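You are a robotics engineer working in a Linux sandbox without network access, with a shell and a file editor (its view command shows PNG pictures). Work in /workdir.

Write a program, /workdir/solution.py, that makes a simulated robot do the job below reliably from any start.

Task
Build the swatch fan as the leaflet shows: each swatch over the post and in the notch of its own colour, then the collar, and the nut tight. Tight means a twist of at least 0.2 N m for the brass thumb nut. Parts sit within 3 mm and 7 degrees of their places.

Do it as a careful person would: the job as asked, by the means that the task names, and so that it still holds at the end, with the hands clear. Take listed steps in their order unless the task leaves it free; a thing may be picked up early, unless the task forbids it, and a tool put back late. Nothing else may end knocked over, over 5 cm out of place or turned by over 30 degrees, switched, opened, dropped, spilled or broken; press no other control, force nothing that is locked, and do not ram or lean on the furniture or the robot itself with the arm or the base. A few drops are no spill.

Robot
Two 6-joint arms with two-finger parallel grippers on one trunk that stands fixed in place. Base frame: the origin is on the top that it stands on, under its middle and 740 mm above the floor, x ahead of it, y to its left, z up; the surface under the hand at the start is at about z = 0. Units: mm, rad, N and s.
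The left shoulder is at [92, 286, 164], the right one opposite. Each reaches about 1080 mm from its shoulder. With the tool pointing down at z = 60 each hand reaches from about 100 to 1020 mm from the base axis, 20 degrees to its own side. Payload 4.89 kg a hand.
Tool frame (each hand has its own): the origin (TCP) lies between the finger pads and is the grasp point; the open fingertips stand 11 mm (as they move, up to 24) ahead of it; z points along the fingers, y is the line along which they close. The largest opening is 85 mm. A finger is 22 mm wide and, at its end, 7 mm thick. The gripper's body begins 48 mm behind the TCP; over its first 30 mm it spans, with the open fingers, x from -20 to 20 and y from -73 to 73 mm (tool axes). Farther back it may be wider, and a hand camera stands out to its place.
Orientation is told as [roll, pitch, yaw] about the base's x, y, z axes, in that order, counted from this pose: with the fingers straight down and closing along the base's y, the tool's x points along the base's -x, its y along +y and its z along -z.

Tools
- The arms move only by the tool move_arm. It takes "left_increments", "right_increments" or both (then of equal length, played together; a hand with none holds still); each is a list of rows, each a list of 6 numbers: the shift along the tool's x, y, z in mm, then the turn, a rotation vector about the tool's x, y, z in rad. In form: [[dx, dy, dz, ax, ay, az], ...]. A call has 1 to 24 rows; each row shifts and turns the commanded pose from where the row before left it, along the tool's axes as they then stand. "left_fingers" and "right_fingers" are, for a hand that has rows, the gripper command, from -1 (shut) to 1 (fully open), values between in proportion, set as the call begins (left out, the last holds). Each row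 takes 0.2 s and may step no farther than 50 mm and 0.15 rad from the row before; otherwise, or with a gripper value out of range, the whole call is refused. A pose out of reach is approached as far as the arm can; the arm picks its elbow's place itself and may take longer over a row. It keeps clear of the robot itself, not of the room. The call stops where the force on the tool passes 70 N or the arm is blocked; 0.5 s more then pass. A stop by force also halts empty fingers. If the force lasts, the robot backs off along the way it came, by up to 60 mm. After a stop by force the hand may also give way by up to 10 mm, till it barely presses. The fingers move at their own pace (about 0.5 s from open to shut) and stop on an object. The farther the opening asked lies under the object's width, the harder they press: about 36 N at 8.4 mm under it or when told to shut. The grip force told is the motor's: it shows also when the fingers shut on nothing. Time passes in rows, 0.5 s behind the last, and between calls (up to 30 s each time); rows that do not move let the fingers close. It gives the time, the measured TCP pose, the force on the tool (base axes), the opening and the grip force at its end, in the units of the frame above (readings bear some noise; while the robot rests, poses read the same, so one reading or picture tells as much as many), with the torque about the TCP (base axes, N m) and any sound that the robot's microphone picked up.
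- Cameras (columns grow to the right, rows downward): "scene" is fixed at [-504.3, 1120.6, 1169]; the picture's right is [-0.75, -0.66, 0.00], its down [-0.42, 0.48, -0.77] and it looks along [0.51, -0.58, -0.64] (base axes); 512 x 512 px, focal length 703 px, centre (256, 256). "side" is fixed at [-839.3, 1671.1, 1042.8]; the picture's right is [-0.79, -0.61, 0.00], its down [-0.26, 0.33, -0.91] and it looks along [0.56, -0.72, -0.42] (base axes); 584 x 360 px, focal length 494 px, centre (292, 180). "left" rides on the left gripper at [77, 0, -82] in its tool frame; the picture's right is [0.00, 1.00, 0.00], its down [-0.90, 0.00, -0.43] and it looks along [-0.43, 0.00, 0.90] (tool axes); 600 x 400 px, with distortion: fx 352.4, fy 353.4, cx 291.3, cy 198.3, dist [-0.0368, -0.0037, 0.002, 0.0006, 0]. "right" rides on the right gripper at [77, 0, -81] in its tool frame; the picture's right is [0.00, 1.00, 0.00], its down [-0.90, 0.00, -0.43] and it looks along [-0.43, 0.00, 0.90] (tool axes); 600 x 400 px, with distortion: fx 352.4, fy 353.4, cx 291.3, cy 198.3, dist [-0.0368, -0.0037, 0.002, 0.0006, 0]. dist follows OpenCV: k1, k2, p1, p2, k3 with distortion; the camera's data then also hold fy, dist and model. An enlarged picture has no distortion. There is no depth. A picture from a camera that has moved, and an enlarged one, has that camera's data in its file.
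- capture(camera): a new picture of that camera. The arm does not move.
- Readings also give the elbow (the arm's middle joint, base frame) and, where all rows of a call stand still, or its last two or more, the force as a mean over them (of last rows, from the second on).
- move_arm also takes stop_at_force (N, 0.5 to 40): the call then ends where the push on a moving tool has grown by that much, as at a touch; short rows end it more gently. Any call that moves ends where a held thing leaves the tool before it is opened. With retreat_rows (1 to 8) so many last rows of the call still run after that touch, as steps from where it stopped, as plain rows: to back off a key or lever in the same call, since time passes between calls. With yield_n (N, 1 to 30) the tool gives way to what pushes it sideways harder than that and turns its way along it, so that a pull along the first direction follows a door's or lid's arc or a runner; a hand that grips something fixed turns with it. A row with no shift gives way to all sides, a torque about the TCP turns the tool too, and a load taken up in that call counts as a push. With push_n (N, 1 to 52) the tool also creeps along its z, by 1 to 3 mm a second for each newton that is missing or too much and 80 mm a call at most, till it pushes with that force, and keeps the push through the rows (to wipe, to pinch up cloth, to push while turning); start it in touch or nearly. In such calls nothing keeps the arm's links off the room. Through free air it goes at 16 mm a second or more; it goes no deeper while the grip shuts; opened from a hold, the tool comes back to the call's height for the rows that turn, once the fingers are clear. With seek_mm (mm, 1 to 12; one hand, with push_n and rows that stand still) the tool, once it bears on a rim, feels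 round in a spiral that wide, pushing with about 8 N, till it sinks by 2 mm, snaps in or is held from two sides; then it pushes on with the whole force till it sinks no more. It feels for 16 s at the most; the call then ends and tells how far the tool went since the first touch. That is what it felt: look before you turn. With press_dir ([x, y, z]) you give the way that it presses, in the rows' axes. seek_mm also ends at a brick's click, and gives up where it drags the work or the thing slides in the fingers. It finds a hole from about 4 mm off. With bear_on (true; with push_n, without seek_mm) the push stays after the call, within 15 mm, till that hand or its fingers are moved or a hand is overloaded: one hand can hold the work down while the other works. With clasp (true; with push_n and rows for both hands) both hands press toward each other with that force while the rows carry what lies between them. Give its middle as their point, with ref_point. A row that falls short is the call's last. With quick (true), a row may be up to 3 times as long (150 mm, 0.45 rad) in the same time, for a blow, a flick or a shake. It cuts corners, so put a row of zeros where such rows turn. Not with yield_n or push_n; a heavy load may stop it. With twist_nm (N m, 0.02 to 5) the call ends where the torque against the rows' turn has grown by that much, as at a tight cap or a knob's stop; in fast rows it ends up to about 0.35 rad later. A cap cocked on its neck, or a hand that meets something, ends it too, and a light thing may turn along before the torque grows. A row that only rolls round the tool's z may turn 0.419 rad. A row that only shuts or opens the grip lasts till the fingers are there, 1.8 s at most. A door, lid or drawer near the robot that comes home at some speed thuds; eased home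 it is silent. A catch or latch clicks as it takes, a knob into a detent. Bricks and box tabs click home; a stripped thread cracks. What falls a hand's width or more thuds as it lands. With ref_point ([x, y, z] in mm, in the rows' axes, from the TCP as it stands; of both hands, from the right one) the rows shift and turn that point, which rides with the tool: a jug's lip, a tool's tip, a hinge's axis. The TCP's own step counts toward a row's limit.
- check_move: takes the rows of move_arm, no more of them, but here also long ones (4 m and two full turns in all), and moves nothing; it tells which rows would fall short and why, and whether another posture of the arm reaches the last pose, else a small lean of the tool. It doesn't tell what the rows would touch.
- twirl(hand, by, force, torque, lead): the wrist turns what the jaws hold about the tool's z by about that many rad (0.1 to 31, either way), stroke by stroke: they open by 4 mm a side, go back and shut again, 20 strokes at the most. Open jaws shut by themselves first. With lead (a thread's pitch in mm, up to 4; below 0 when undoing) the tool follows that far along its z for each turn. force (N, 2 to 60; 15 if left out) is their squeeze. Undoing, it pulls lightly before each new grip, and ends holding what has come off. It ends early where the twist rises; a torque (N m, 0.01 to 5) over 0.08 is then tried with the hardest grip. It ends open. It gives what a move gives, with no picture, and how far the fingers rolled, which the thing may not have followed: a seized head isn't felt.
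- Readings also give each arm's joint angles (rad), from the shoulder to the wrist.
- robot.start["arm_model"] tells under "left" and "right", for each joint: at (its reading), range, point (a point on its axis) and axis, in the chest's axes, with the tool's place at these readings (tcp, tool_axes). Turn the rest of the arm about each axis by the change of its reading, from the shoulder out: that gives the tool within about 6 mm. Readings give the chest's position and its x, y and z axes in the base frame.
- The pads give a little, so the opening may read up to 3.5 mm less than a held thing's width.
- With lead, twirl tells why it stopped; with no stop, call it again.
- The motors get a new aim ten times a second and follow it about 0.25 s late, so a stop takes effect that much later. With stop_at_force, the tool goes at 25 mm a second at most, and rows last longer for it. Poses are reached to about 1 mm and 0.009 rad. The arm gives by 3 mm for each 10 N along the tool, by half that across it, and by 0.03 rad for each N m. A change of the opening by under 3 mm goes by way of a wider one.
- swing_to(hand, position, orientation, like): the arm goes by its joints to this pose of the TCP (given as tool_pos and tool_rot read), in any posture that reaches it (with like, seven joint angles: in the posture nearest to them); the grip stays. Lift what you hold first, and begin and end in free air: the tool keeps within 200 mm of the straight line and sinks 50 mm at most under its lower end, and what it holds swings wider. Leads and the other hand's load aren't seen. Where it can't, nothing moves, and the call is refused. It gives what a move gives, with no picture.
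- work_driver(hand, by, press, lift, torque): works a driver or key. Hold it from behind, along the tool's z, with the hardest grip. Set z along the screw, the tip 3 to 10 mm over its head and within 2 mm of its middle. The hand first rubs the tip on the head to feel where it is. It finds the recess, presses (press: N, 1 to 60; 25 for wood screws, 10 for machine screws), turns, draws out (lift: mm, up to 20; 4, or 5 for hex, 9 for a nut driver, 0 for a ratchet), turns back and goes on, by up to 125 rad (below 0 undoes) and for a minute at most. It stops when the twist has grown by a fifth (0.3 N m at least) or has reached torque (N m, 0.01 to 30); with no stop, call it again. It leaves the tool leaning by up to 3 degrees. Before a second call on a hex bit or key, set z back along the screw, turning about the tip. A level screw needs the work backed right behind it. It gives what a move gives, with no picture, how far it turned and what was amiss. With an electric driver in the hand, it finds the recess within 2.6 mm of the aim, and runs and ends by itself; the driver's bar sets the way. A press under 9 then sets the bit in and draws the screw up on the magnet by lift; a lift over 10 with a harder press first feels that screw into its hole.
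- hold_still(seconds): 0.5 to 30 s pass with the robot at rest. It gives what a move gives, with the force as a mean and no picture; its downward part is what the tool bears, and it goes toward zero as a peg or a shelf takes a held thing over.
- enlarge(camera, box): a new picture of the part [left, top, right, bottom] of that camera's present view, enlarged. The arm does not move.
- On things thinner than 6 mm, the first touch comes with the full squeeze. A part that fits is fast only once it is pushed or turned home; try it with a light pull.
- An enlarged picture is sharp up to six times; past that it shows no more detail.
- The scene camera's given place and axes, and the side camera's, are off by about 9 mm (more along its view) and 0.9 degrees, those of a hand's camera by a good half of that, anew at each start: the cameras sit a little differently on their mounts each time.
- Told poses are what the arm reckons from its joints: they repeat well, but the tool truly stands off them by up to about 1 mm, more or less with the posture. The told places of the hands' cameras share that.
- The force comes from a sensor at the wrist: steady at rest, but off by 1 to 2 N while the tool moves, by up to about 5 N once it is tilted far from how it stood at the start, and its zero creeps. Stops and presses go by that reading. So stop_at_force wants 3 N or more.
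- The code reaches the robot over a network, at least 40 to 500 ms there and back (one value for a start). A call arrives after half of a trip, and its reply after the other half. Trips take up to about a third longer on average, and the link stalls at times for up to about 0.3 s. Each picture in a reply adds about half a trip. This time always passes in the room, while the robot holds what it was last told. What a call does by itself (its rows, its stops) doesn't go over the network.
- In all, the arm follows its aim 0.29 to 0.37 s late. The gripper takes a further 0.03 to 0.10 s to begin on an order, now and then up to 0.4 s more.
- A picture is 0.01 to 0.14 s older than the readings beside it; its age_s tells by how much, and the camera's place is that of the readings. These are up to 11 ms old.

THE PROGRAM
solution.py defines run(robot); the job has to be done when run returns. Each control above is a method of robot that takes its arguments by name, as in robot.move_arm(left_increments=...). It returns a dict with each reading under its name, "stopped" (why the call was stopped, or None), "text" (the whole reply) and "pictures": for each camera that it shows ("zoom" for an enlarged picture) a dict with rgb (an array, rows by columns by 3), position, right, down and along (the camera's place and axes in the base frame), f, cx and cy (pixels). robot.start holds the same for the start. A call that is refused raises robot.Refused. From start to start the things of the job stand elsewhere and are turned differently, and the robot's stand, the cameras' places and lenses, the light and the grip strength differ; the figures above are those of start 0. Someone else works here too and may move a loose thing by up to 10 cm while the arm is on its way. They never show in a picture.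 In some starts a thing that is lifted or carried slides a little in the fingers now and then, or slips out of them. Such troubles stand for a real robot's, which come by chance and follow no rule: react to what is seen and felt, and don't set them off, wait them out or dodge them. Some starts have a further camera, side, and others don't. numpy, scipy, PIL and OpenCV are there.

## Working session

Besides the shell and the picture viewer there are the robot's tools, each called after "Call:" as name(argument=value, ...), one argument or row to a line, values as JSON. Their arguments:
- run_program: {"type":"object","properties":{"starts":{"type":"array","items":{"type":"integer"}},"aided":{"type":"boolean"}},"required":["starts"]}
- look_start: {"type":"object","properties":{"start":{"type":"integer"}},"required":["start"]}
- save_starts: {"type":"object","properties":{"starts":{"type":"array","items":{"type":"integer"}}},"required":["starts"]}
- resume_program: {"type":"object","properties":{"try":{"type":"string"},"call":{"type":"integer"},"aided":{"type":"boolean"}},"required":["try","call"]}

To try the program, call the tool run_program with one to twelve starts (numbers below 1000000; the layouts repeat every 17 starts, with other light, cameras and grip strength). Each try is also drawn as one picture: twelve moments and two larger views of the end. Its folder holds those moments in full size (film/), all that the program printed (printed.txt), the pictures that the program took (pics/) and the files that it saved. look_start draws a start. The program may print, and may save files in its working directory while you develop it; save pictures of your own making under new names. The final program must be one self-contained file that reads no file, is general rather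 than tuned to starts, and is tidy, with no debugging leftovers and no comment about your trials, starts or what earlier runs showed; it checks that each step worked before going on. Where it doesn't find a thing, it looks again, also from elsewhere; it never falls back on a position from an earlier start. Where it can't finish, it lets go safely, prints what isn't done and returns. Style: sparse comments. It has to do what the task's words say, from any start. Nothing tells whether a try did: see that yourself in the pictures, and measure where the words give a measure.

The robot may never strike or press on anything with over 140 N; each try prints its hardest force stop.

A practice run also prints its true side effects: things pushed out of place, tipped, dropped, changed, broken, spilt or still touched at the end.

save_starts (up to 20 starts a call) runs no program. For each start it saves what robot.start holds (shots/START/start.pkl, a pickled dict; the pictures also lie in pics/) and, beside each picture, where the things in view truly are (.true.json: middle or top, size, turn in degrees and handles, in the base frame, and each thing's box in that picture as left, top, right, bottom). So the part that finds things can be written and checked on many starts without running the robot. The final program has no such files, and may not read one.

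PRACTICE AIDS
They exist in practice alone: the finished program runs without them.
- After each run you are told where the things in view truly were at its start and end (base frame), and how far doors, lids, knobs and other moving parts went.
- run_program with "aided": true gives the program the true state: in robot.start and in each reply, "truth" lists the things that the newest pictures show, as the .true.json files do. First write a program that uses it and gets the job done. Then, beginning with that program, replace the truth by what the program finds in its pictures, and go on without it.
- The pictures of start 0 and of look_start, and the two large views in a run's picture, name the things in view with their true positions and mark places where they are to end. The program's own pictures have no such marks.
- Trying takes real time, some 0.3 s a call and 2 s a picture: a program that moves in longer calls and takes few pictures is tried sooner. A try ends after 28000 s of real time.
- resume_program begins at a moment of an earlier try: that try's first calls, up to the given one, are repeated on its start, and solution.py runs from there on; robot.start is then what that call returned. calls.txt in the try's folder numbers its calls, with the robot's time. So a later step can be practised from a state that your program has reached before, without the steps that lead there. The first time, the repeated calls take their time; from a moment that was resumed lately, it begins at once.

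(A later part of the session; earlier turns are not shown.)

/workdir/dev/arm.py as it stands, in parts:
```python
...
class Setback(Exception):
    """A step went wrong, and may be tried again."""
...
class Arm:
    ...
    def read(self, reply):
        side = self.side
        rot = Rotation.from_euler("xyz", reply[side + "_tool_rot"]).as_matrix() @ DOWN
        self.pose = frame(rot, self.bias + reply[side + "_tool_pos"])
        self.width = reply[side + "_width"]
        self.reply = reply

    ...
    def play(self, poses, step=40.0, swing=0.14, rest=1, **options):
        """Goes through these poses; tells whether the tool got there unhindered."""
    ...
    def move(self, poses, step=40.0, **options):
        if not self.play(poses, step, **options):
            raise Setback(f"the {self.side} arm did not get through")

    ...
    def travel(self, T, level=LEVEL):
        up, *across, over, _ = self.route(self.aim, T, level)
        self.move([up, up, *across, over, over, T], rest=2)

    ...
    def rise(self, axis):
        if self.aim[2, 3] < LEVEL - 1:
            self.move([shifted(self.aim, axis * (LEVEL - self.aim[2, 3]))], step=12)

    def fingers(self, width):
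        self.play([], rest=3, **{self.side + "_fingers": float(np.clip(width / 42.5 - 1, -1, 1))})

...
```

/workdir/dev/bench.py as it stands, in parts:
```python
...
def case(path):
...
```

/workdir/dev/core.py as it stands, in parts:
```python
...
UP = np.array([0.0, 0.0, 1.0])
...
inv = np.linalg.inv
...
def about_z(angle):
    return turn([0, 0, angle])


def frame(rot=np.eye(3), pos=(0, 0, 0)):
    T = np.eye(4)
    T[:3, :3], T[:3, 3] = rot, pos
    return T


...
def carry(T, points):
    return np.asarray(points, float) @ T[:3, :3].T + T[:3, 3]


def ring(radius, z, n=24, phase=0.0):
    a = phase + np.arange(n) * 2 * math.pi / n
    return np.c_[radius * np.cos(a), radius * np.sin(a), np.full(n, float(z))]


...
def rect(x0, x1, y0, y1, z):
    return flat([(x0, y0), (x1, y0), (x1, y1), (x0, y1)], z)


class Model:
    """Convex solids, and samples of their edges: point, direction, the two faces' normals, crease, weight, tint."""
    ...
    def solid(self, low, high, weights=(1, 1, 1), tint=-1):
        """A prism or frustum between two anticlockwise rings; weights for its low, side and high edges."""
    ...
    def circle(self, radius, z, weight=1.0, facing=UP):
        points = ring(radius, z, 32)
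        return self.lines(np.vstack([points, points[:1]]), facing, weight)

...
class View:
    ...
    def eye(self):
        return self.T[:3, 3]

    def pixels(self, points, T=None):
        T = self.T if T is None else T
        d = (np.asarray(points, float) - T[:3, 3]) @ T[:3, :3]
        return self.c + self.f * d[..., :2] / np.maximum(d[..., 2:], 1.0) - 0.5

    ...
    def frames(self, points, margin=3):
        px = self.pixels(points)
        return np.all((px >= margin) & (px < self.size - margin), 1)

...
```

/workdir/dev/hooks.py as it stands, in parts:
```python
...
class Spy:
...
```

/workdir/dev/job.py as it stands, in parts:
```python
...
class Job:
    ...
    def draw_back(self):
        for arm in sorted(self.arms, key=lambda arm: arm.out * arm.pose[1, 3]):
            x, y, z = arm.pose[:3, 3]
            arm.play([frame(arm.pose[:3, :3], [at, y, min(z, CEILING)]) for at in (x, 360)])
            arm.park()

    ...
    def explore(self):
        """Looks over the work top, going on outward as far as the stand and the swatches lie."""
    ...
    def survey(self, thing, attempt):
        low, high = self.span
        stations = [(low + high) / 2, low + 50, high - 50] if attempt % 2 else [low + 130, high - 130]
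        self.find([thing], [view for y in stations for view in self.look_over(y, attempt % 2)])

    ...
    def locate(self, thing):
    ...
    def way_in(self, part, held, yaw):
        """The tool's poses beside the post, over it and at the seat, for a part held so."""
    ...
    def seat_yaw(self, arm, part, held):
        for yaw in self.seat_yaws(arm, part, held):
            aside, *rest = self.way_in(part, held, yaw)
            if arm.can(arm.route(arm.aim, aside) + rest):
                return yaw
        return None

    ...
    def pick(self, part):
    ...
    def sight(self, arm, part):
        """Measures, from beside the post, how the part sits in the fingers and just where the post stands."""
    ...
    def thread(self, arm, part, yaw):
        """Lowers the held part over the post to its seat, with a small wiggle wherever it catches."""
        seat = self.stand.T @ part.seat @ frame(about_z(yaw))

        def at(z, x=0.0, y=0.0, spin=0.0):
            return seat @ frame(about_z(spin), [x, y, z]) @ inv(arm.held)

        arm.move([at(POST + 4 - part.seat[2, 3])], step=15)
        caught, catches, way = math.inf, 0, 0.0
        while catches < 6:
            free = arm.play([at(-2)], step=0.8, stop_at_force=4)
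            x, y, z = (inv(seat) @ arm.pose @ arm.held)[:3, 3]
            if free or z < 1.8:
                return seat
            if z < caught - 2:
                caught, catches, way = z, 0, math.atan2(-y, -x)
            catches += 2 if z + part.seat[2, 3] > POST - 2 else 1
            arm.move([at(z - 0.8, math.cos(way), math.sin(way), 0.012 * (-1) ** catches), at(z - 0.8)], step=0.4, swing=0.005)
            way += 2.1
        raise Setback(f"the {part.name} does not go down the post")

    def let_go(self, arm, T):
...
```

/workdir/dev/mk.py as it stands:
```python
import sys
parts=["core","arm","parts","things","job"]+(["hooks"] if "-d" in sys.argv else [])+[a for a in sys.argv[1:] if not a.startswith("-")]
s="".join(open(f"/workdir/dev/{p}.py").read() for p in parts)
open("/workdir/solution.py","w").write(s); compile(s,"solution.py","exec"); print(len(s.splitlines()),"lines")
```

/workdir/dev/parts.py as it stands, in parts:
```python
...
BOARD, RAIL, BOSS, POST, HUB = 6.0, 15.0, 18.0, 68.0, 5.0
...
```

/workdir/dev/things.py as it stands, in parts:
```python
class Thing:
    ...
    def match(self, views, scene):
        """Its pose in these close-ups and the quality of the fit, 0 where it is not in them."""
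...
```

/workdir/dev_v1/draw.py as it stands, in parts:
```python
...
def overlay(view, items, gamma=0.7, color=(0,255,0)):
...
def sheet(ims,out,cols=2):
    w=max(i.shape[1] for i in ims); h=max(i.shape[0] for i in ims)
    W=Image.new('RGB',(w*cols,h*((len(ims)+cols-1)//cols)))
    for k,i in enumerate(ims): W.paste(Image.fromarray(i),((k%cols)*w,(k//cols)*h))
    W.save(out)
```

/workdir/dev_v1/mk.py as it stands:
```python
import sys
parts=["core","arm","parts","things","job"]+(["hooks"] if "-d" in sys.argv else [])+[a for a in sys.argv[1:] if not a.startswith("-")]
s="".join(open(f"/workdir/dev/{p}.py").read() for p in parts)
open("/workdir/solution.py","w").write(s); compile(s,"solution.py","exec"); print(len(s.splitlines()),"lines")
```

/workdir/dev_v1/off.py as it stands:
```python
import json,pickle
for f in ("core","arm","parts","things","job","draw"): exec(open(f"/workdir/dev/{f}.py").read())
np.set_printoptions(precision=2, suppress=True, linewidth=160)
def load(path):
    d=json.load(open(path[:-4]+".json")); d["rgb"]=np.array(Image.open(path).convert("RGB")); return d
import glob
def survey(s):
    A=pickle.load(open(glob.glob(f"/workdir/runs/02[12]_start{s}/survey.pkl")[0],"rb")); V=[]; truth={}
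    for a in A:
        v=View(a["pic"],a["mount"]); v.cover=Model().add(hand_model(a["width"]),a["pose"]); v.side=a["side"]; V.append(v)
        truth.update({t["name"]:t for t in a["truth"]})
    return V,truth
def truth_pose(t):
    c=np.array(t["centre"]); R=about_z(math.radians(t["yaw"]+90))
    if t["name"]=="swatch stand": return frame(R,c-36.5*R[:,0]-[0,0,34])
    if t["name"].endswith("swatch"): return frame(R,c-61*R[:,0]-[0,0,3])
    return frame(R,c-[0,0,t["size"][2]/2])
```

View /tmp/a.jpg

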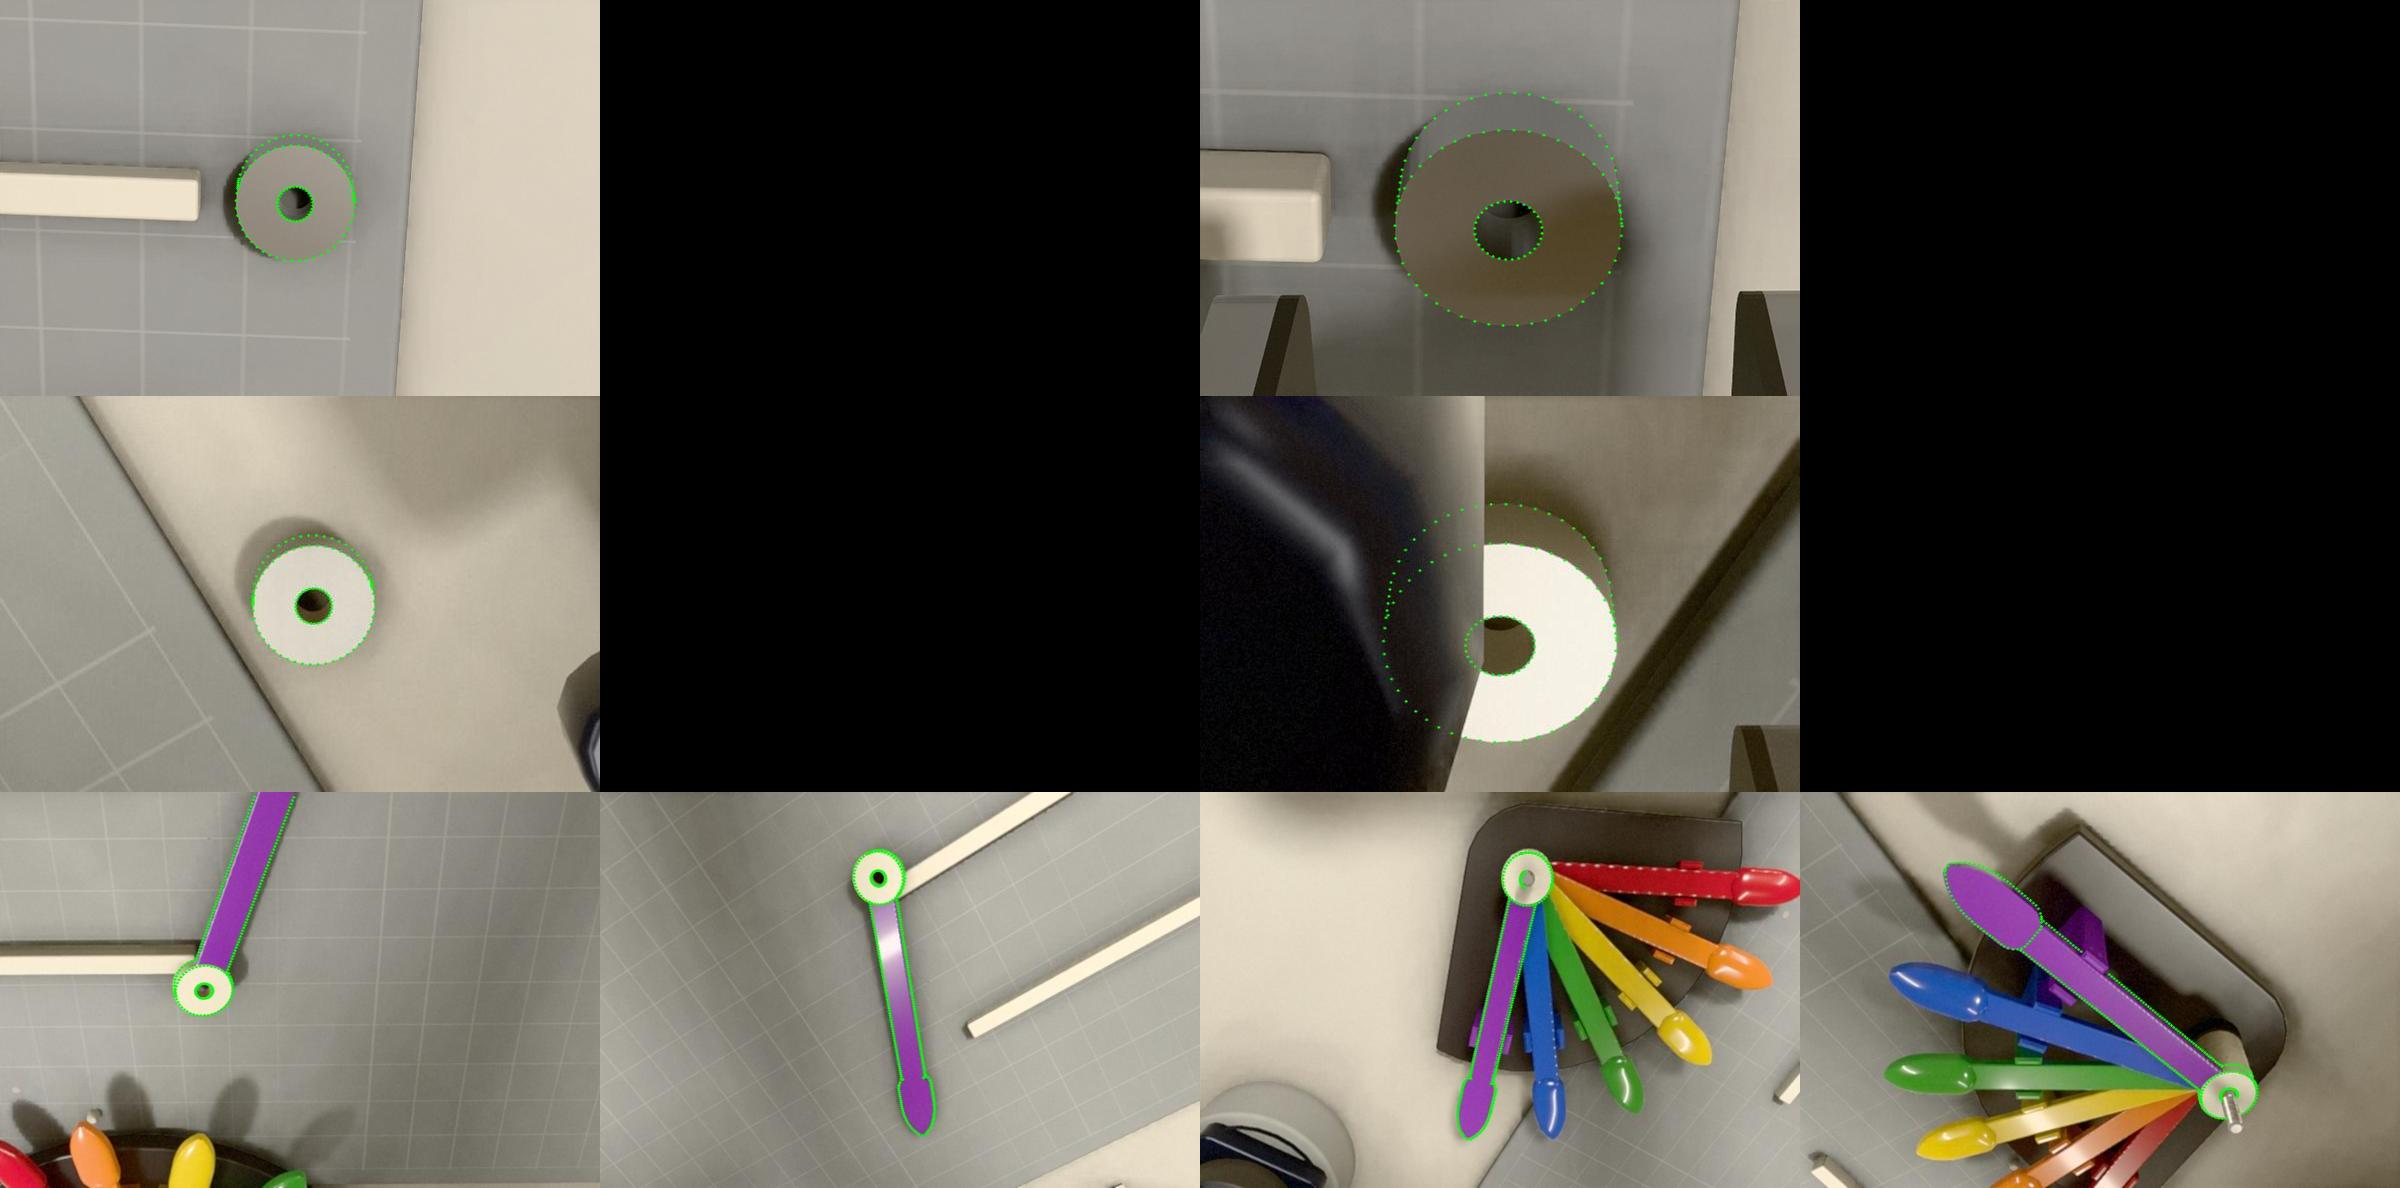

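```bash
cd /workdir && sed -n '/===== collar/,/===== nut/p' runs/033_start12/log.txt | grep -E "down|sight|Try" | cut -c1-130; echo; sed -n '/===== red/,/===== orange/p;/===== green/,/===== purple/p' runs/033_start14/log.txt | grep -vE "match stand" | cut -c1-150
```

```text
[270 507s] #48 sight collar q=0.82 moved [-0.01 -0.24 -0.32] [0.29 0.16 0.  ]
[270 507s] #49 sight stand q=0.54 moved [-0.07 -0.08  1.11] [-0.01 -0.    0.14]
[270 507s]    sight stand fit q=0.74 [315.6  -20.37   5.18] [ -0.13  -0.07 119.99]
[273 516s]    down [-0.06 -0.1   3.25] stop
[275 520s]    down [-0.1  -0.17  3.25] stop
[277 524s]    down [-0.03 -0.29  3.25] stop
[279 527s]    down [-0.   -0.52  3.25] stop
[281 531s]    down [ 0.17 -0.53  3.35] stop
[283 535s]    down [ 0.03 -0.78  3.35] stop
Trying again: the collar does not go down the post.
[295 556s] #52 sight collar q=0.83 moved [-0.03  0.04 -0.07] [-0.01  0.08  0.  ]
[295 556s] #53 sight stand q=0.58 moved [ 0.21 -0.29 -0.28] [-0.01 -0.   -0.02]
[295 556s]    sight stand fit q=0.72 [316.33 -19.49   5.8 ] [ -0.11  -0.07 120.16]
[297 561s]    down [ 0.9  -1.03 19.63] stop
[299 569s]    down [-0.06 -0.36  2.43] stop
[301 573s]    down [ 0.04 -0.44  2.43] stop
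[303 577s]    down [ 0.13 -0.55  2.43] stop
[305 580s]    down [ 0.15 -0.59  2.43] stop
[307 584s]    down [ 0.35 -0.53  2.42] stop
[309 588s]    down [ 0.57 -0.53  2.52] stop
Trying again: the collar does not go down the post.
[322 612s] #56 sight collar q=0.90 moved [ 0.12 -0.06 -0.07] [-0.18 -0.54 -0.  ]
[322 612s] #57 sight stand q=0.61 moved [ 0.21 -0.28  0.21] [-0.01  0.   -0.14]
[322 612s]    sight stand fit q=0.69 [316.64 -18.38   6.24] [ -0.09  -0.01 120.32]
[324 617s]    down [ 0.84 -0.36 19.12] stop
[326 625s]    down [0.03 0.02 2.52] stop
[328 628s]    down [ 0.04 -0.12  2.52] stop
[330 632s]    down [ 1.33 -0.29  2.22] stop
[332 636s]    down [ 1.12 -0.46 -0.98] free

[33 54s] ===== red swatch
[38 64s] #3 match red swatch x1 q=0.67 [ 239.22 -153.82   17.49] [ 0.23  2.36 -0.26] err [-0.71 -0.1  -0.02] cpu 1.2
[41 71s] #4 match red swatch x2 q=0.66 [ 239.36 -152.87   14.75] [ 1.24  0.61 -0.52] err [-0.61  0.52 -0.9 ] cpu 1.8
[50 80s] plan red swatch right [30.   0.  22.9] [0. 0. 0.] twist -0.49 cpu 0.2
[54 89s] #5 approach red swatch q=0.87 moved [ 0.25 -0.1   0.51] [-0.22 -0.13  0.09]
[58 96s]    holding 12.0 grip N 31.7
[62 101s] #6 sight red swatch q=0.87 moved [-0.25  0.35  1.32] [-0.65  0.35  0.11]
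[62 101s] #7 sight stand q=0.73 moved [-0.05  0.21  0.05] [-0.02  0.03 -0.13]
[62 101s]    sight stand fit q=0.70 [ 53.89 219.46   1.74] [  0.73  -3.47 -23.42]
[64 105s]    down [ 1.14  0.48 51.32] stop
[66 112s]    down [ 0.31 -0.07 34.35] stop
[68 116s]    down [ 0.47  0.53 33.97] stop
[70 119s]    down [ 0.61  0.54 33.85] stop
[72 123s]    down [ 0.68  0.53 33.82] stop
[74 127s]    down [ 0.65  0.57 33.71] stop
[76 130s]    down [ 0.81  0.39 33.75] stop
Trying again: the red swatch does not go down the post.
[91 152s] #10 sight red swatch q=0.87 moved [-0.13 -0.04  1.01] [ 0.39  2.34 -0.04]
[91 152s] #11 sight stand q=0.76 moved [0.76 0.21 0.01] [-0.01  0.03 -0.05]
[91 152s]    sight stand fit q=0.76 [ 54.44 219.97   1.76] [  0.68  -3.43 -23.58]
[93 156s] STOP move_arm stopped in row 8 (right hand): the held thing left the tool; the commanded pose is now the measured one
Trying again: the red swatch slipped out of the fingers.
[108 190s] #14 match red swatch x1 q=0.23 [186.74 292.71  65.08] [  30.96    7.69 -148.17] err [31.83 17.93 -0.54] cpu 1.3
[110 190s] #15 match red swatch x1 q=0.17 [187.71 294.03  14.64] [  -0.06   -0.5  -150.13] err [ 29.81  16.67 -26.22] cpu 1.4
[114 200s] #16 match red swatch x1 q=0.75 [ 53.4  221.42  62.04] [-1.21 -3.49 27.88] err [ 2.03  2.98 24.29] cpu 0.3
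[118 207s] #17 match red swatch x2 q=0.68 [ 51.14 220.11  50.69] [-1.8  10.66 27.07] err [-0.04  0.75 -1.67] cpu 2.2
[118 207s]    inspect stand fit q=0.56 [ 55.05 220.34   1.67] [  0.76  -3.6  -23.38]
[128 225s] plan red swatch right [30.   0.  22.9] [0. 0. 0.] twist -0.81 cpu 0.2
[132 234s] #18 approach red swatch q=0.77 moved [-1.25  0.07  0.93] [-0.28  0.01 -0.2 ]
[136 241s]    holding 12.0 grip N 31.3
[140 243s] #19 sight red swatch q=0.87 moved [-0.06  0.05 -0.03] [-0.83  0.2   0.25]
[140 243s] #20 sight stand q=0.73 moved [-1.15 -1.55 -0.11] [-0.01  0.03  0.14]
[140 243s]    sight stand fit q=0.72 [ 53.63 219.5    1.47] [  0.75  -3.56 -23.23]
[143 252s]    down [-0.25  0.55 34.17] stop
[145 256s]    down [-0.13  0.44 34.17] stop
[147 260s]    down [-0.21  0.65 34.07] stop
[150 272s]    down [-0.55  0.87  1.39] stop
[159 292s] #21 match red swatch x1 q=0.77 [ 52.04 220.21  21.57] [-0.14  0.07 26.7 ] err [-0.46  0.63 -1.53] cpu 1.0
[162 298s] #22 match red swatch x2 q=0.67 [ 51.9  219.95  21.04] [-1.94 -1.82 26.5 ] err [-0.65  0.27 -0.56] cpu 2.3
[162 298s]    inspect stand fit q=0.58 [ 52.8  219.5    2.42] [  0.73  -3.54 -23.11]
[162 298s] sits red swatch True [0.45 0.28 0.64] [-0.68  1.9  -0.34]
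[162 298s] ===== orange swatch
[265 498s] ===== green swatch
[268 506s] #37 match green swatch x1 q=0.70 [243.71 347.14  14.11] [ 0.14  0.25 -0.36] err [-0.28 -0.24 -1.16] cpu 1.2
[272 514s] #38 match green swatch x2 q=0.76 [243.37 347.15  13.64] [ 1.74  0.5  -0.4 ] err [-0.61 -0.36 -1.9 ] cpu 0.3
[293 532s] plan green swatch left [35.1   0.   22.26] [ 0.   14.32  0.  ] twist -0.19 cpu 0.3
[294 535s]    not arrived left  
[296 538s] #39 approach green swatch q=0.91 moved [-0.36 -0.12  1.76] [ 0.01 -0.    0.18]
[300 546s]    holding 12.0 grip N 31.5
[302 549s] STOP move_arm stopped in row 14 (left hand): the held thing left the tool; the commanded pose is now the measured one
Trying again: the green swatch slipped out of the fingers.
[313 573s] #42 match green swatch x1 q=0.00 None  cpu 0.5
[315 573s] #43 match green swatch x1 q=0.66 [311.   296.47  21.41] [ -0.2    0.01 -12.88] err [ 2.46 -2.12 10.42] cpu 1.5
[318 581s] #44 match green swatch x2 q=0.67 [307.59 297.91  16.35] [ -0.18   6.   -11.45] err [-0.65  0.78 -0.99] cpu 2.1
[331 595s] plan green swatch right [30.   0.  22.9] [0. 0. 0.] twist -1.19 cpu 0.3
[335 604s] #45 approach green swatch q=0.90 moved [ 0.38 -0.82  0.68] [-0.06 -0.18 -0.22]
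[339 611s]    holding 12.0 grip N 32.0
[343 615s] #46 sight green swatch q=0.88 moved [ 0.01 -0.63  0.15] [-0.55  0.37  0.22]
[343 615s] #47 sight stand q=0.60 moved [ 0.1  -0.63  0.86] [-0.    0.02 -0.02]
[343 615s]    sight stand fit q=0.52 [ 53.57 219.72   1.92] [  0.74  -3.38 -23.33]
[347 629s]    down [ 0.36 -0.15  0.4 ] stop
[356 649s] #48 match green swatch x1 q=0.64 [ 51.92 220.48  40.08] [  0.77  -3.28 -33.14] err [-0.27  1.14  5.14] cpu 1.4
[360 658s] #49 match green swatch x2 q=0.61 [ 51.86 219.75  34.26] [ -0.01  -2.51 -33.16] err [-0.25  0.43 -1.22] cpu 2.1
[360 658s]    inspect stand fit q=0.49 [ 53.27 220.16   0.59] [  0.71  -3.41 -23.08]
[360 658s] sits green swatch True [ 0.74 -0.    0.69] [-1.21  0.52 -0.05]
[360 658s] ===== blue swatch
[367 675s] #50 match blue swatch x1 q=0.65 [ 239.24 -212.65   13.4 ] [-0.03  0.06 -0.57] err [-0.76 -0.25 -1.66] cpu 1.2
[370 682s] #51 match blue swatch x2 q=0.74 [ 239.12 -212.53   14.89] [ 1.15  0.61 -0.5 ] err [-0.86 -0.11 -0.77] cpu 2.3
[379 691s] plan blue swatch right [30.   0.  22.9] [0. 0. 0.] twist -0.30 cpu 0.2
[383 700s] #52 approach blue swatch q=0.94 moved [ 0.11 -0.43  0.23] [-0.2  -0.17 -0.04]
[387 707s]    holding 12.0 grip N 32.2
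[391 713s] #53 sight blue swatch q=0.90 moved [-0.16  0.85  0.81] [-1.28  0.48  0.21]
[391 713s] #54 sight stand q=0.52 moved [ 0.23 -0.51  1.31] [-0.    0.01 -0.31]
[391 713s]    sight stand fit q=0.46 [ 53.46 219.3    1.91] [  0.72  -3.39 -23.39]
[394 722s]    down [-0.14  0.42 13.39] stop
[396 726s]    down [ 0.25  0.45 13.41] stop
[398 729s]    down [ 0.14  0.54 13.29] stop
[400 733s]    down [-0.09  0.66 13.28] stop
[402 736s]    down [ 0.32  0.41 12.9 ] stop
[404 739s]    down [ 0.22  0.59 12.98] stop
Trying again: the blue swatch does not go down the post.
[418 766s] #57 sight blue swatch q=0.86 moved [-0.19 -0.03  2.03] [ 0.72  4.51 -0.1 ]
[418 766s] #58 sight stand q=0.55 moved [ 0.16 -0.1   0.35] [-0.01  0.02  0.01]
[418 766s]    sight stand fit q=0.68 [ 53.74 219.84   2.67] [  1.12  -2.96 -23.4 ]
[420 770s]    down [-0.02  1.24 29.78] stop
[422 778s]    down [-0.49  0.87 12.47] stop
[424 781s]    down [ 0.14  0.79 12.11] stop
[426 785s]    down [-0.16  1.05 12.2 ] stop
[428 790s]    down [-0.41  0.79  4.5 ] stop
[430 794s]    down [-0.37  0.83  1.39] stop
[439 814s] #59 match blue swatch x1 q=0.70 [ 51.6  221.18  48.68] [  2.46  -3.08 -52.94] err [-0.91  0.43  8.38] cpu 1.4
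[443 823s] #60 match blue swatch x2 q=0.60 [ 51.37 220.84  38.4 ] [  1.52  -2.   -52.91] err [-1.    0.15 -2.46] cpu 1.4
[443 823s]    inspect stand fit q=0.45 [ 53.91 221.05   0.9 ] [  1.08  -2.97 -23.39]
[443 823s] sits blue swatch True [-0.37 -0.36 -0.42] [-0.57  0.44  0.48]
[443 823s] ===== purple swatch
```

```bash
cd /workdir && for s in 3 12 2; do echo "== $s"; grep -E "=====|down" runs/033_start$s/log.txt | awk '/=====/{printf "\n%s: ",$4} /down/{gsub(/.*down/,""); printf "%s;",$0}' | tr -s ' '; done; echo; grep -E "sits|wrench|twirl " runs/033_start{3,12,2,14}/log.txt | cut -d/ -f2- | cut -c1-140
```

```text
== 3

red: [-0.4 -0.56 33.5 ] stop; [-0.58 -0.51 0.71] stop;
orange: [-0.07 0.32 0.74] stop;
yellow: [ 0.18 0.7 22.84] stop; [ 0.11 0.35 -0.21] stop;
green: [-0.32 -0.19 -0.07] stop;
blue: [ 0.11 0.45 13.2 ] stop; [-0.23 0.03 0.26] stop;
purple: [-0.3 0.38 24.49] stop; [-0.03 0.49 7.96] stop; [0.2 0.08 0.43] stop;
collar: [1.08 0.24 3.51] stop; [0.16 0.33 3.31] stop; [0.94 0.23 0.21] stop;
nut: [-0.56 0.24 -0.29] stop;== 12

red: [-0.49 0.15 0.14] stop;
orange: [-0.44 0.21 44.5 ] stop; [-0.3 -0.07 27.88] stop; [0.11 0.32 0.63] stop;
yellow: [0.11 0.11 0.18] stop;
green: [ 0.21 0.02 -0.19] stop;
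blue: [-0.07 -0.21 -0.44] free;
purple: [ 0.26 -0.31 0.72] stop;
collar: [-0.06 -0.1 3.25] stop; [-0.1 -0.17 3.25] stop; [-0.03 -0.29 3.25] stop; [-0. -0.52 3.25] stop; [ 0.17 -0.53 3.35] stop; [ 0.03 -0.78 3.35] stop; the post.; [ 0.9 -1.03 19.63] stop; [-0.06 -0.36 2.43] stop; [ 0.04 -0.44 2.43] stop; [ 0.13 -0.55 2.43] stop; [ 0.15 -0.59 2.43] stop; [ 0.35 -0.53 2.42] stop; [ 0.57 -0.53 2.52] stop; the post.; [ 0.84 -0.36 19.12] stop; [0.03 0.02 2.52] stop; [ 0.04 -0.12 2.52] stop; [ 1.33 -0.29 2.22] stop; [ 1.12 -0.46 -0.98] free;
nut: [-0.75 -0.06 0.17] stop;== 2

red: [ 0.16 0.2 33.45] stop; [0.02 0.36 0.68] stop;
orange: [-0.52 -0.34 27.94] stop; [-0.52 -0.16 0.66] stop;
yellow: [-0.83 -0.47 -0.96] free;
green: [0.02 0.8 0.14] stop;
blue: [-0.32 0.28 0.31] stop;
purple: [-0.37 -0.44 23.53] stop; [-0.19 -0.46 7.79] stop; [-0.11 -0.36 -0.36] stop;
collar: 
033_start3/log.txt:[75 143s] sits red swatch True [-0.28 -0.15  0.35] [ 0.94  1.35 -0.32]
033_start3/log.txt:[112 222s] sits orange swatch True [0.35 0.31 0.99] [0.63 1.4  0.23]
033_start3/log.txt:[152 303s] sits yellow swatch True [0.05 0.56 0.11] [ 0.6   0.93 -0.03]
033_start3/log.txt:[188 373s] sits green swatch True [-1.14 -0.56 -0.23] [0.16 0.66 0.74]
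033_start3/log.txt:[225 446s] sits blue swatch True [-0.41 -0.06  0.93] [ 0.22  1.02 -0.01]
033_start3/log.txt:[263 519s] sits purple swatch True [-0.59  0.41  0.43] [0.12 1.   0.07]
033_start3/log.txt:[303 592s] sits collar True [ 0.12  0.41 -0.04] [  -0.17    0.11 -119.15]
033_start3/log.txt:[334 645s] sits nut True [-0.07 -0.32  0.43] [ -0.2   -0.26 -53.12]
033_start3/log.txt:[342 719s] twirl right 14.992 7 None twist -0.35
033_start3/log.txt:[351 791s] twirl right 14.992 7 None twist -0.30
033_start3/log.txt:[360 847s] STOP twirl the twist at the wrist rose to the torque asked for
033_start3/log.txt:[360 847s] twirl right 8.221 6 the twist at the wrist rose to the torque asked for twist 0.09
033_start3/log.txt:[407 923s] wrench (0.27, 0) 0.258 calls 39
033_start12/log.txt:[68 122s] sits red swatch True [-0.36  0.39  0.16] [-0.02  1.1   0.2 ]
033_start12/log.txt:[107 200s] sits orange swatch True [-0.34  0.48  0.28] [0.51 0.8  0.1 ]
033_start12/log.txt:[144 270s] sits yellow swatch True [-0.23  0.36  0.04] [-0.19  1.01  0.12]
033_start12/log.txt:[180 340s] sits green swatch True [-0.24  0.34  0.06] [-0.34  0.9   0.08]
033_start12/log.txt:[214 405s] sits blue swatch True [-0.1   0.27  0.23] [ 0.3   1.15 -0.19]
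033_start12/log.txt:[249 473s] sits purple swatch True [0.55 0.19 0.73] [-0.45  1.08 -0.23]
033_start12/log.txt:[341 650s] sits collar True [ 0.16 -0.35  0.28] [  -1.36    0.8  -150.14]
033_start12/log.txt:[375 709s] sits nut True [ 0.18 -0.06  0.16] [  -0.57   -0.44 -120.21]
033_start12/log.txt:[383 773s] twirl right 14.992 6 None twist -2.61
033_start12/log.txt:[393 841s] twirl right 14.992 6 None twist -2.43
033_start12/log.txt:[403 892s] STOP twirl the twist at the wrist rose to the torque asked for
033_start12/log.txt:[403 892s] twirl right 8.133 5 the twist at the wrist rose to the torque asked for twist -1.18
033_start12/log.txt:[428 929s] wrench (0.27, 0) 0.272 calls 17
033_start2/log.txt:[89 183s] sits red swatch True [0.23 0.25 0.21] [-0.12  0.94 -0.23]
033_start2/log.txt:[126 258s] sits orange swatch True [-0.33 -0.57  0.42] [ 0.1   0.91 -0.09]
033_start2/log.txt:[160 326s] sits yellow swatch True [-0.28 -0.39  0.43] [ 0.61  1.13 -0.22]
033_start2/log.txt:[195 389s] sits green swatch True [0.38 0.45 0.65] [ 0.6   0.96 -0.34]
033_start2/log.txt:[228 448s] sits blue swatch True [-0.37 -0.56  0.81] [1.08 1.1  0.24]
033_start2/log.txt:[263 512s] sits purple swatch True [ 0.13 -0.63  0.17] [0.79 0.83 0.27]
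033_start14/log.txt:[162 298s] sits red swatch True [0.45 0.28 0.64] [-0.68  1.9  -0.34]
033_start14/log.txt:[217 405s] sits orange swatch True [ 0.26 -0.26  0.43] [0.47 0.99 0.71]
033_start14/log.txt:[265 498s] sits yellow swatch True [0.22 0.14 0.84] [ 1.6   0.99 -0.61]
033_start14/log.txt:[360 658s] sits green swatch True [ 0.74 -0.    0.69] [-1.21  0.52 -0.05]
033_start14/log.txt:[443 823s] sits blue swatch True [-0.37 -0.36 -0.42] [-0.57  0.44  0.48]
033_start14/log.txt:[511 942s] sits purple swatch True [0.98 0.52 1.45] [ 2.83  0.99 -0.16]
```

```bash
cd /workdir && cat > dev/x_wiggle.py <<'EOF'


def run(robot):
    robot = Spy(robot); job = Job(robot); rng = np.random.default_rng(1)
    job.draw_back(); job.explore(); job.locate(job.stand)
    part = job.collar if job.stand.T[0, 3] > 300 or job.stand.T[0, 3] < 250 else job.swatches[0]
    part = job.collar if abs(job.stand.T[0, 3] - 315) < 8 else job.swatches[0]
    job.locate(part); job.pick(part); arm = job.active
    yaw = job.seat_yaw(arm, part, arm.held)
    arm.travel(job.way_in(part, arm.held, yaw)[0]); job.sight(arm, part)
    seat = job.stand.T @ frame(part.seat[:3, :3]) @ frame(about_z(yaw))
    off = np.zeros(2)
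    def at(z, x=0.0, y=0.0): return seat @ frame(pos=[x + off[0], y + off[1], z]) @ inv(arm.held)
    def where(): return (inv(seat) @ arm.pose @ arm.held)[:3, 3]
    side = arm.side; load = arm.load; arm.load = None
    arm.move([at(72)], step=15); arm.play([at(55)], step=0.8, stop_at_force=4)
    while where()[2] > 60:
        z = where()[2]; arm.move([at(z - 0.8, *rng.normal(size=2)), at(z - 0.8)], step=0.4); arm.play([at(55)], step=0.8, stop_at_force=4)
    res = {}
    for trial in range(40):
        v = trial % 5
        a = rng.uniform(0, 6.28); off[:] = 1.0 * np.array([math.cos(a), math.sin(a)])
        arm.play([at(55)], step=1.5); n = 0; way = rng.uniform(0, 6.28); fs = []
        while n < 5:
            free = arm.play([at(45)], step=0.8, stop_at_force=4); x, y, z = where()
            if free or z < 48.5: break
            n += 1; c, s = math.cos(way), math.sin(way)
            if v == 0: arm.play([at(z - 0.8, c, s), at(z - 0.8)], step=0.4); way += 2.1
            if v == 1: arm.play([at(z - 1.2), at(z - 1.2, 1.8 * c, 1.8 * s), at(z - 1.2, -1.8 * c, -1.8 * s), at(z - 1.2)], step=0.5); way += 1.57
            if v == 2:
                arm.play([at(z), at(z, 1.8 * c, 1.8 * s), at(z, -1.8 * c, -1.8 * s), at(z)], step=0.5, push_n=3); way += 1.57
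                arm.aim = at(where()[2])
            if v == 3: arm.play([at(z - 1.0), at(z - 1.0, 1.3 * c, 1.3 * s), at(z - 1.0, -1.3 * c, -1.3 * s), at(z - 1.0)], step=0.4); way += 1.57
            if v == 4: arm.play([at(z - 0.5), at(z - 0.5, 2.2 * c, 2.2 * s), at(z - 1.5, -2.2 * c, -2.2 * s), at(z - 1.5)], step=0.6); way += 1.57
            fs.append((round(z, 1), round(where()[2], 1), arm.reply[side + "_force"]))
        print(part.name, "variant", v, "wiggles", n, "z", round(where()[2], 1), fs)
        res.setdefault(v, []).append(n)
        if arm.width < 8: break
    print(res)
    arm.play([at(25)], step=2, stop_at_force=4); arm.fingers(40); arm.rise(UP); job.locate(job.stand)
EOF
python3 dev/mk.py -d x_wiggle
```

```text
1536 lines
```

Call:
run_program(
  starts=[12,3],
  aided=true,
)

```text
start 12: the program ran to its end; ended at 582 s after 245 calls; force stops 0; side effects: none; picture: runs/034_start12/film.png
truly, at the start (base frame, mm): swatch stand middle [297.0, 10.0, 40.0], turned 30.0 degrees; red swatch middle [337.0, -214.0, 18.0], turned -88.0 degrees; orange swatch middle [322.0, 226.0, 18.0], turned -88.0 degrees; yellow swatch middle [341.0, -334.0, 18.0], turned -88.0 degrees; green swatch middle [320.0, 286.0, 18.0], turned -88.0 degrees; blue swatch middle [339.0, -274.0, 18.0], turned -88.0 degrees; purple swatch middle [324.0, 166.0, 18.0], turned -88.0 degrees; steel collar middle [154.0, 181.0, 10.0], turned 140.0 degrees; brass thumb nut middle [393.0, -173.0, 13.0], turned -13.0 degrees; swatch fan leaflet middle [593.0, -76.0, 133.0], turned -91.0 degrees; grey work board middle [299.0, -25.0, 8.0], turned -88.0 degrees
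truly, at the end (base frame, mm): swatch stand middle [298.0, 9.0, 40.0], turned 30.0 degrees; red swatch middle [337.0, -214.0, 18.0], turned -88.0 degrees; orange swatch middle [322.0, 226.0, 18.0], turned -88.0 degrees; yellow swatch middle [341.0, -334.0, 18.0], turned -88.0 degrees; green swatch middle [320.0, 286.0, 18.0], turned -88.0 degrees; blue swatch middle [339.0, -274.0, 18.0], turned -88.0 degrees; purple swatch middle [324.0, 166.0, 18.0], turned -88.0 degrees; steel collar middle [317.0, -23.0, 28.0], turned 127.0 degrees; brass thumb nut middle [393.0, -173.0, 13.0], turned -13.0 degrees; grey work board middle [299.0, -25.0, 8.0], turned -88.0 degrees; swatch fan leaflet middle [593.0, -76.0, 133.0], turned -91.0 degrees
ped in row 5 (left hand): the force on the tool changed by as much as was asked; the commanded pose now lies on the row's line, as far along as th
collar variant 3 wiggles 2 z 45.5 [(np.float64(50.4), np.float64(50.3), [0.3, -2.3, 3.0]), (np.float64(50.3), np.float64(49.3), [0.0, 1.0, 0.1])]
[215 509s]    not arrived left (np.float64(5.700964368553748), np.float64(0.004326834381516132)) stopped in row 9 (left hand): the force on the tool changed by as much as was asked; the commanded pose now lies on the row's line, as far along as th
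[217 515s]    not arrived left (np.float64(5.708365945513506), np.float64(0.0033285107142432013)) stopped in row 4 (left hand): the force on the tool changed by as much as was asked; the commanded pose now lies on the row's line, as far along as th
collar variant 4 wiggles 2 z 45.5 [(np.float64(50.6), np.float64(50.5), [-1.4, 3.8, 4.0]), (np.float64(50.6), np.float64(49.1), [-0.4, 2.4, 0.5])]
collar variant 0 wiggles 0 z 44.6 []
[223 532s]    not arrived left (np.float64(5.3774808169128745), np.float64(0.0015026793089540987)) stopped in row 7 (left hand): the force on the tool changed by as much as was asked; the commanded pose now lies on the row's line, as far along as th
collar variant 1 wiggles 1 z 45.1 [(np.float64(50.3), np.float64(48.9), [-0.3, 1.8, 0.4])]
[227 543s]    not arrived left (np.float64(5.462046875509919), np.float64(0.0022109102476256903)) stopped in row 9 (left hand): the force on the tool changed by as much as was asked; the commanded pose now lies on the row's line, as far along as th
[228 547s]    not arrived left (np.float64(6.3437898147829035), np.float64(0.0022109102476256903)) 
collar variant 2 wiggles 1 z 43.9 [(np.float64(50.3), np.float64(44.0), [0.3, 1.3, 0.4])]
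collar variant 3 wiggles 0 z 44.1 []
[233 559s]    not arrived left (np.float64(5.4565246550104565), np.float64(0.0015026793089540987)) stopped in row 8 (left hand): the force on the tool changed by as much as was asked; the commanded pose now lies on the row's line, as far along as th
collar variant 4 wiggles 1 z 45.5 [(np.float64(50.4), np.float64(49.2), [-1.5, 2.3, 0.0])]
{0: [5, 1, 4, 1, 0, 5, 0, 0], 1: [2, 1, 0, 2, 0, 0, 1, 1], 2: [1, 0, 2, 0, 1, 0, 1, 1], 3: [3, 3, 1, 3, 0, 5, 2, 0], 4: [1, 0, 0, 0, 0, 2, 2, 1]}
[242 576s] #8 match stand x1 q=0.73 [316.42 -21.16   6.11] [  0.12  -0.09 119.99] err [0.2  1.39 0.18] cpu 0.3
[245 582s] #9 match stand x2 q=0.74 [316.42 -21.64   6.13] [  0.09  -0.06 120.02] err [0.19 0.91 0.18] cpu 0.4

start 3: the program ran to its end; ended at 527 s after 222 calls; force stops 0; side effects: none; picture: runs/034_start3/film.png
truly, at the start (base frame, mm): swatch stand middle [191.0, -17.0, 39.0], turned 15.0 degrees; red swatch middle [386.0, -161.0, 18.0], turned -92.0 degrees; orange swatch middle [403.0, 279.0, 18.0], turned -92.0 degrees; yellow swatch middle [381.0, -280.0, 18.0], turned -92.0 degrees; green swatch middle [405.0, 339.0, 18.0], turned -92.0 degrees; blue swatch middle [383.0, -220.0, 18.0], turned -92.0 degrees; purple swatch middle [401.0, 219.0, 18.0], turned -92.0 degrees; steel collar middle [496.0, 99.0, 10.0], turned 120.0 degrees; brass thumb nut middle [426.0, -332.0, 13.0], turned -173.0 degrees; swatch fan leaflet middle [645.0, 51.0, 133.0], turned -91.0 degrees; grey work board middle [362.0, 31.0, 8.0], turned -92.0 degrees
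truly, at the end (base frame, mm): swatch stand middle [190.0, -18.0, 39.0], turned 15.0 degrees; red swatch middle [145.0, -27.0, 23.0], turned 65.0 degrees; orange swatch middle [403.0, 279.0, 18.0], turned -92.0 degrees; yellow swatch middle [381.0, -280.0, 18.0], turned -92.0 degrees; green swatch middle [406.0, 339.0, 18.0], turned -92.0 degrees; blue swatch middle [383.0, -220.0, 18.0], turned -92.0 degrees; purple swatch middle [401.0, 219.0, 18.0], turned -92.0 degrees; steel collar middle [496.0, 99.0, 10.0], turned 120.0 degrees; brass thumb nut middle [426.0, -332.0, 13.0], turned -173.0 degrees; grey work board middle [362.0, 31.0, 8.0], turned -92.0 degrees; folded purple t-shirt middle [271.0, 808.0, 29.0], turned -89.0 degrees; folded purple t-shirt middle [278.0, 811.0, 9.0], turned -91.0 degrees
0.0), [0.0, 3.2, 3.0]), (np.float64(50.0), np.float64(50.0), [-0.3, 1.0, 2.7]), (np.float64(50.0), np.float64(49.0), [-1.4, 3.3, -0.4])]
[185 434s]    not arrived right (np.float64(5.1722616644547115), np.float64(0.005970083262614758)) stopped in row 9 (right hand): the force on the tool changed by as much as was asked; the commanded pose now lies on the row's line, as far along as t
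red swatch variant 1 wiggles 1 z 45.4 [(np.float64(49.9), np.float64(48.9), [-2.4, 1.4, -0.6])]
red swatch variant 2 wiggles 0 z 44.7 []
[191 452s]    not arrived right (np.float64(4.937864118599138), np.float64(0.0037996284115633387)) stopped in row 8 (right hand): the force on the tool changed by as much as was asked; the commanded pose now lies on the row's line, as far along as t
red swatch variant 3 wiggles 1 z 44.6 [(np.float64(49.8), np.float64(48.7), [0.7, 1.3, 0.1])]
[195 463s]    not arrived right (np.float64(5.005520307490134), np.float64(0.0074325252211836085)) stopped in row 8 (right hand): the force on the tool changed by as much as was asked; the commanded pose now lies on the row's line, as far along as t
red swatch variant 4 wiggles 1 z 45.3 [(np.float64(49.7), np.float64(48.4), [-0.9, -2.1, -0.5])]
[199 474s]    not arrived right (np.float64(5.008243776596643), np.float64(0.003866739020375067)) stopped in row 10 (right hand): the force on the tool changed by as much as was asked; the commanded pose now lies on the row's line, as far along as 
red swatch variant 0 wiggles 1 z 44.8 [(np.float64(49.8), np.float64(49.7), [-1.1, 0.8, 2.7])]
red swatch variant 1 wiggles 0 z 44.8 []
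[205 489s]    not arrived right (np.float64(5.027769258036522), np.float64(0.005503452650716084)) stopped in row 8 (right hand): the force on the tool changed by as much as was asked; the commanded pose now lies on the row's line, as far along as t
[206 493s]    not arrived right (np.float64(9.898318842496458), np.float64(0.005597700005954152)) 
red swatch variant 2 wiggles 1 z 44.5 [(np.float64(49.7), np.float64(39.8), [-2.0, 1.4, -0.3])]
red swatch variant 3 wiggles 0 z 44.1 []
red swatch variant 4 wiggles 0 z 44.0 []
{0: [5, 0, 5, 1, 0, 1, 3, 1], 1: [0, 1, 1, 1, 1, 1, 1, 0], 2: [0, 0, 1, 1, 0, 0, 0, 1], 3: [4, 0, 2, 0, 0, 0, 1, 0], 4: [1, 0, 0, 1, 1, 1, 1, 0]}
[218 518s] #8 match stand x1 q=0.67 [201.64 -53.91   6.2 ] [ -2.93  -1.93 104.61] err [ 0.64 -0.46  0.53] cpu 0.3
[222 527s] #9 match stand x2 q=0.69 [201.93 -53.65   6.73] [ -3.16  -2.03 104.63] err [ 0.79 -0.17  0.98] cpu 0.3
```

```bash
cd /workdir && cp -r dev dev_v2 && python3 - <<'EOF'
s=open('dev/job.py').read()
old=s[s.index("        caught, catches, way = math.inf, 0, 0.0"):s.index("        raise Setback(f\"the {part.name} does not go down the post\")")]
new='''        caught, catches, way = math.inf, 0, 0.0
        while catches < 6:
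            free = arm.play([at(-2)], step=0.8, stop_at_force=4)
            x, y, z = (inv(seat) @ arm.pose @ arm.held)[:3, 3]
            if free or z < 1.6:
                return seat
            if z < caught - 2:
                caught, catches, way = z, 0, math.atan2(-y, -x)
            catches += 2 if z + part.seat[2, 3] > POST - 2 else 1
            sweep = np.array([1.8 * math.cos(way), 1.8 * math.sin(way), 0.012 * (-1) ** catches])
            arm.move([at(z - 1.2, *k * sweep) for k in (0, 1, -1, 0)], step=0.5, swing=0.005)
            way += 2.0
'''
s=s.replace(old,new)
open('dev/job.py','w').write(s)
EOF
cat > /tmp/t6.py <<'EOF'
import sys; sys.argv=['x']; __name__='x'
exec(open('/workdir/dev/bench.py').read())
ims=[]
for p in ('runs/032_start12/m_012.pkl','runs/032_start12/m_009.pkl'):
    thing,V,scene,truth,Told,q=case(p); T,q=thing.match(V,scene)
    m=Model()
    for x in (6,80): m.solid(rect(x-4,x+4,-100,100,-9),rect(x-4,x+4,-100,100,0))
    for v in V:
        im=overlay(v,[(m,T)]); ims.append(im)
        for y in range(-100,101,10):
            u,w=v.pixels(carry(T,(6,y,0))); cv2.circle(im,(int(u),int(w)),2,(255,0,0),-1)
V,truth=survey(31)
for v in V:
    m=Model(4).solid(ring(55,0),ring(55,50)).solid(rect(-130,70,-30,30,95),rect(-130,70,-30,30,125))
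    if v.frames(np.array([[70,0,110.]]),5)[0]: ims.append(overlay(v,[(m,np.eye(4))]))
sheet(ims[:6],'/tmp/a.jpg',2)
EOF
python3 /tmp/t6.py
```

```text
(no output)
```

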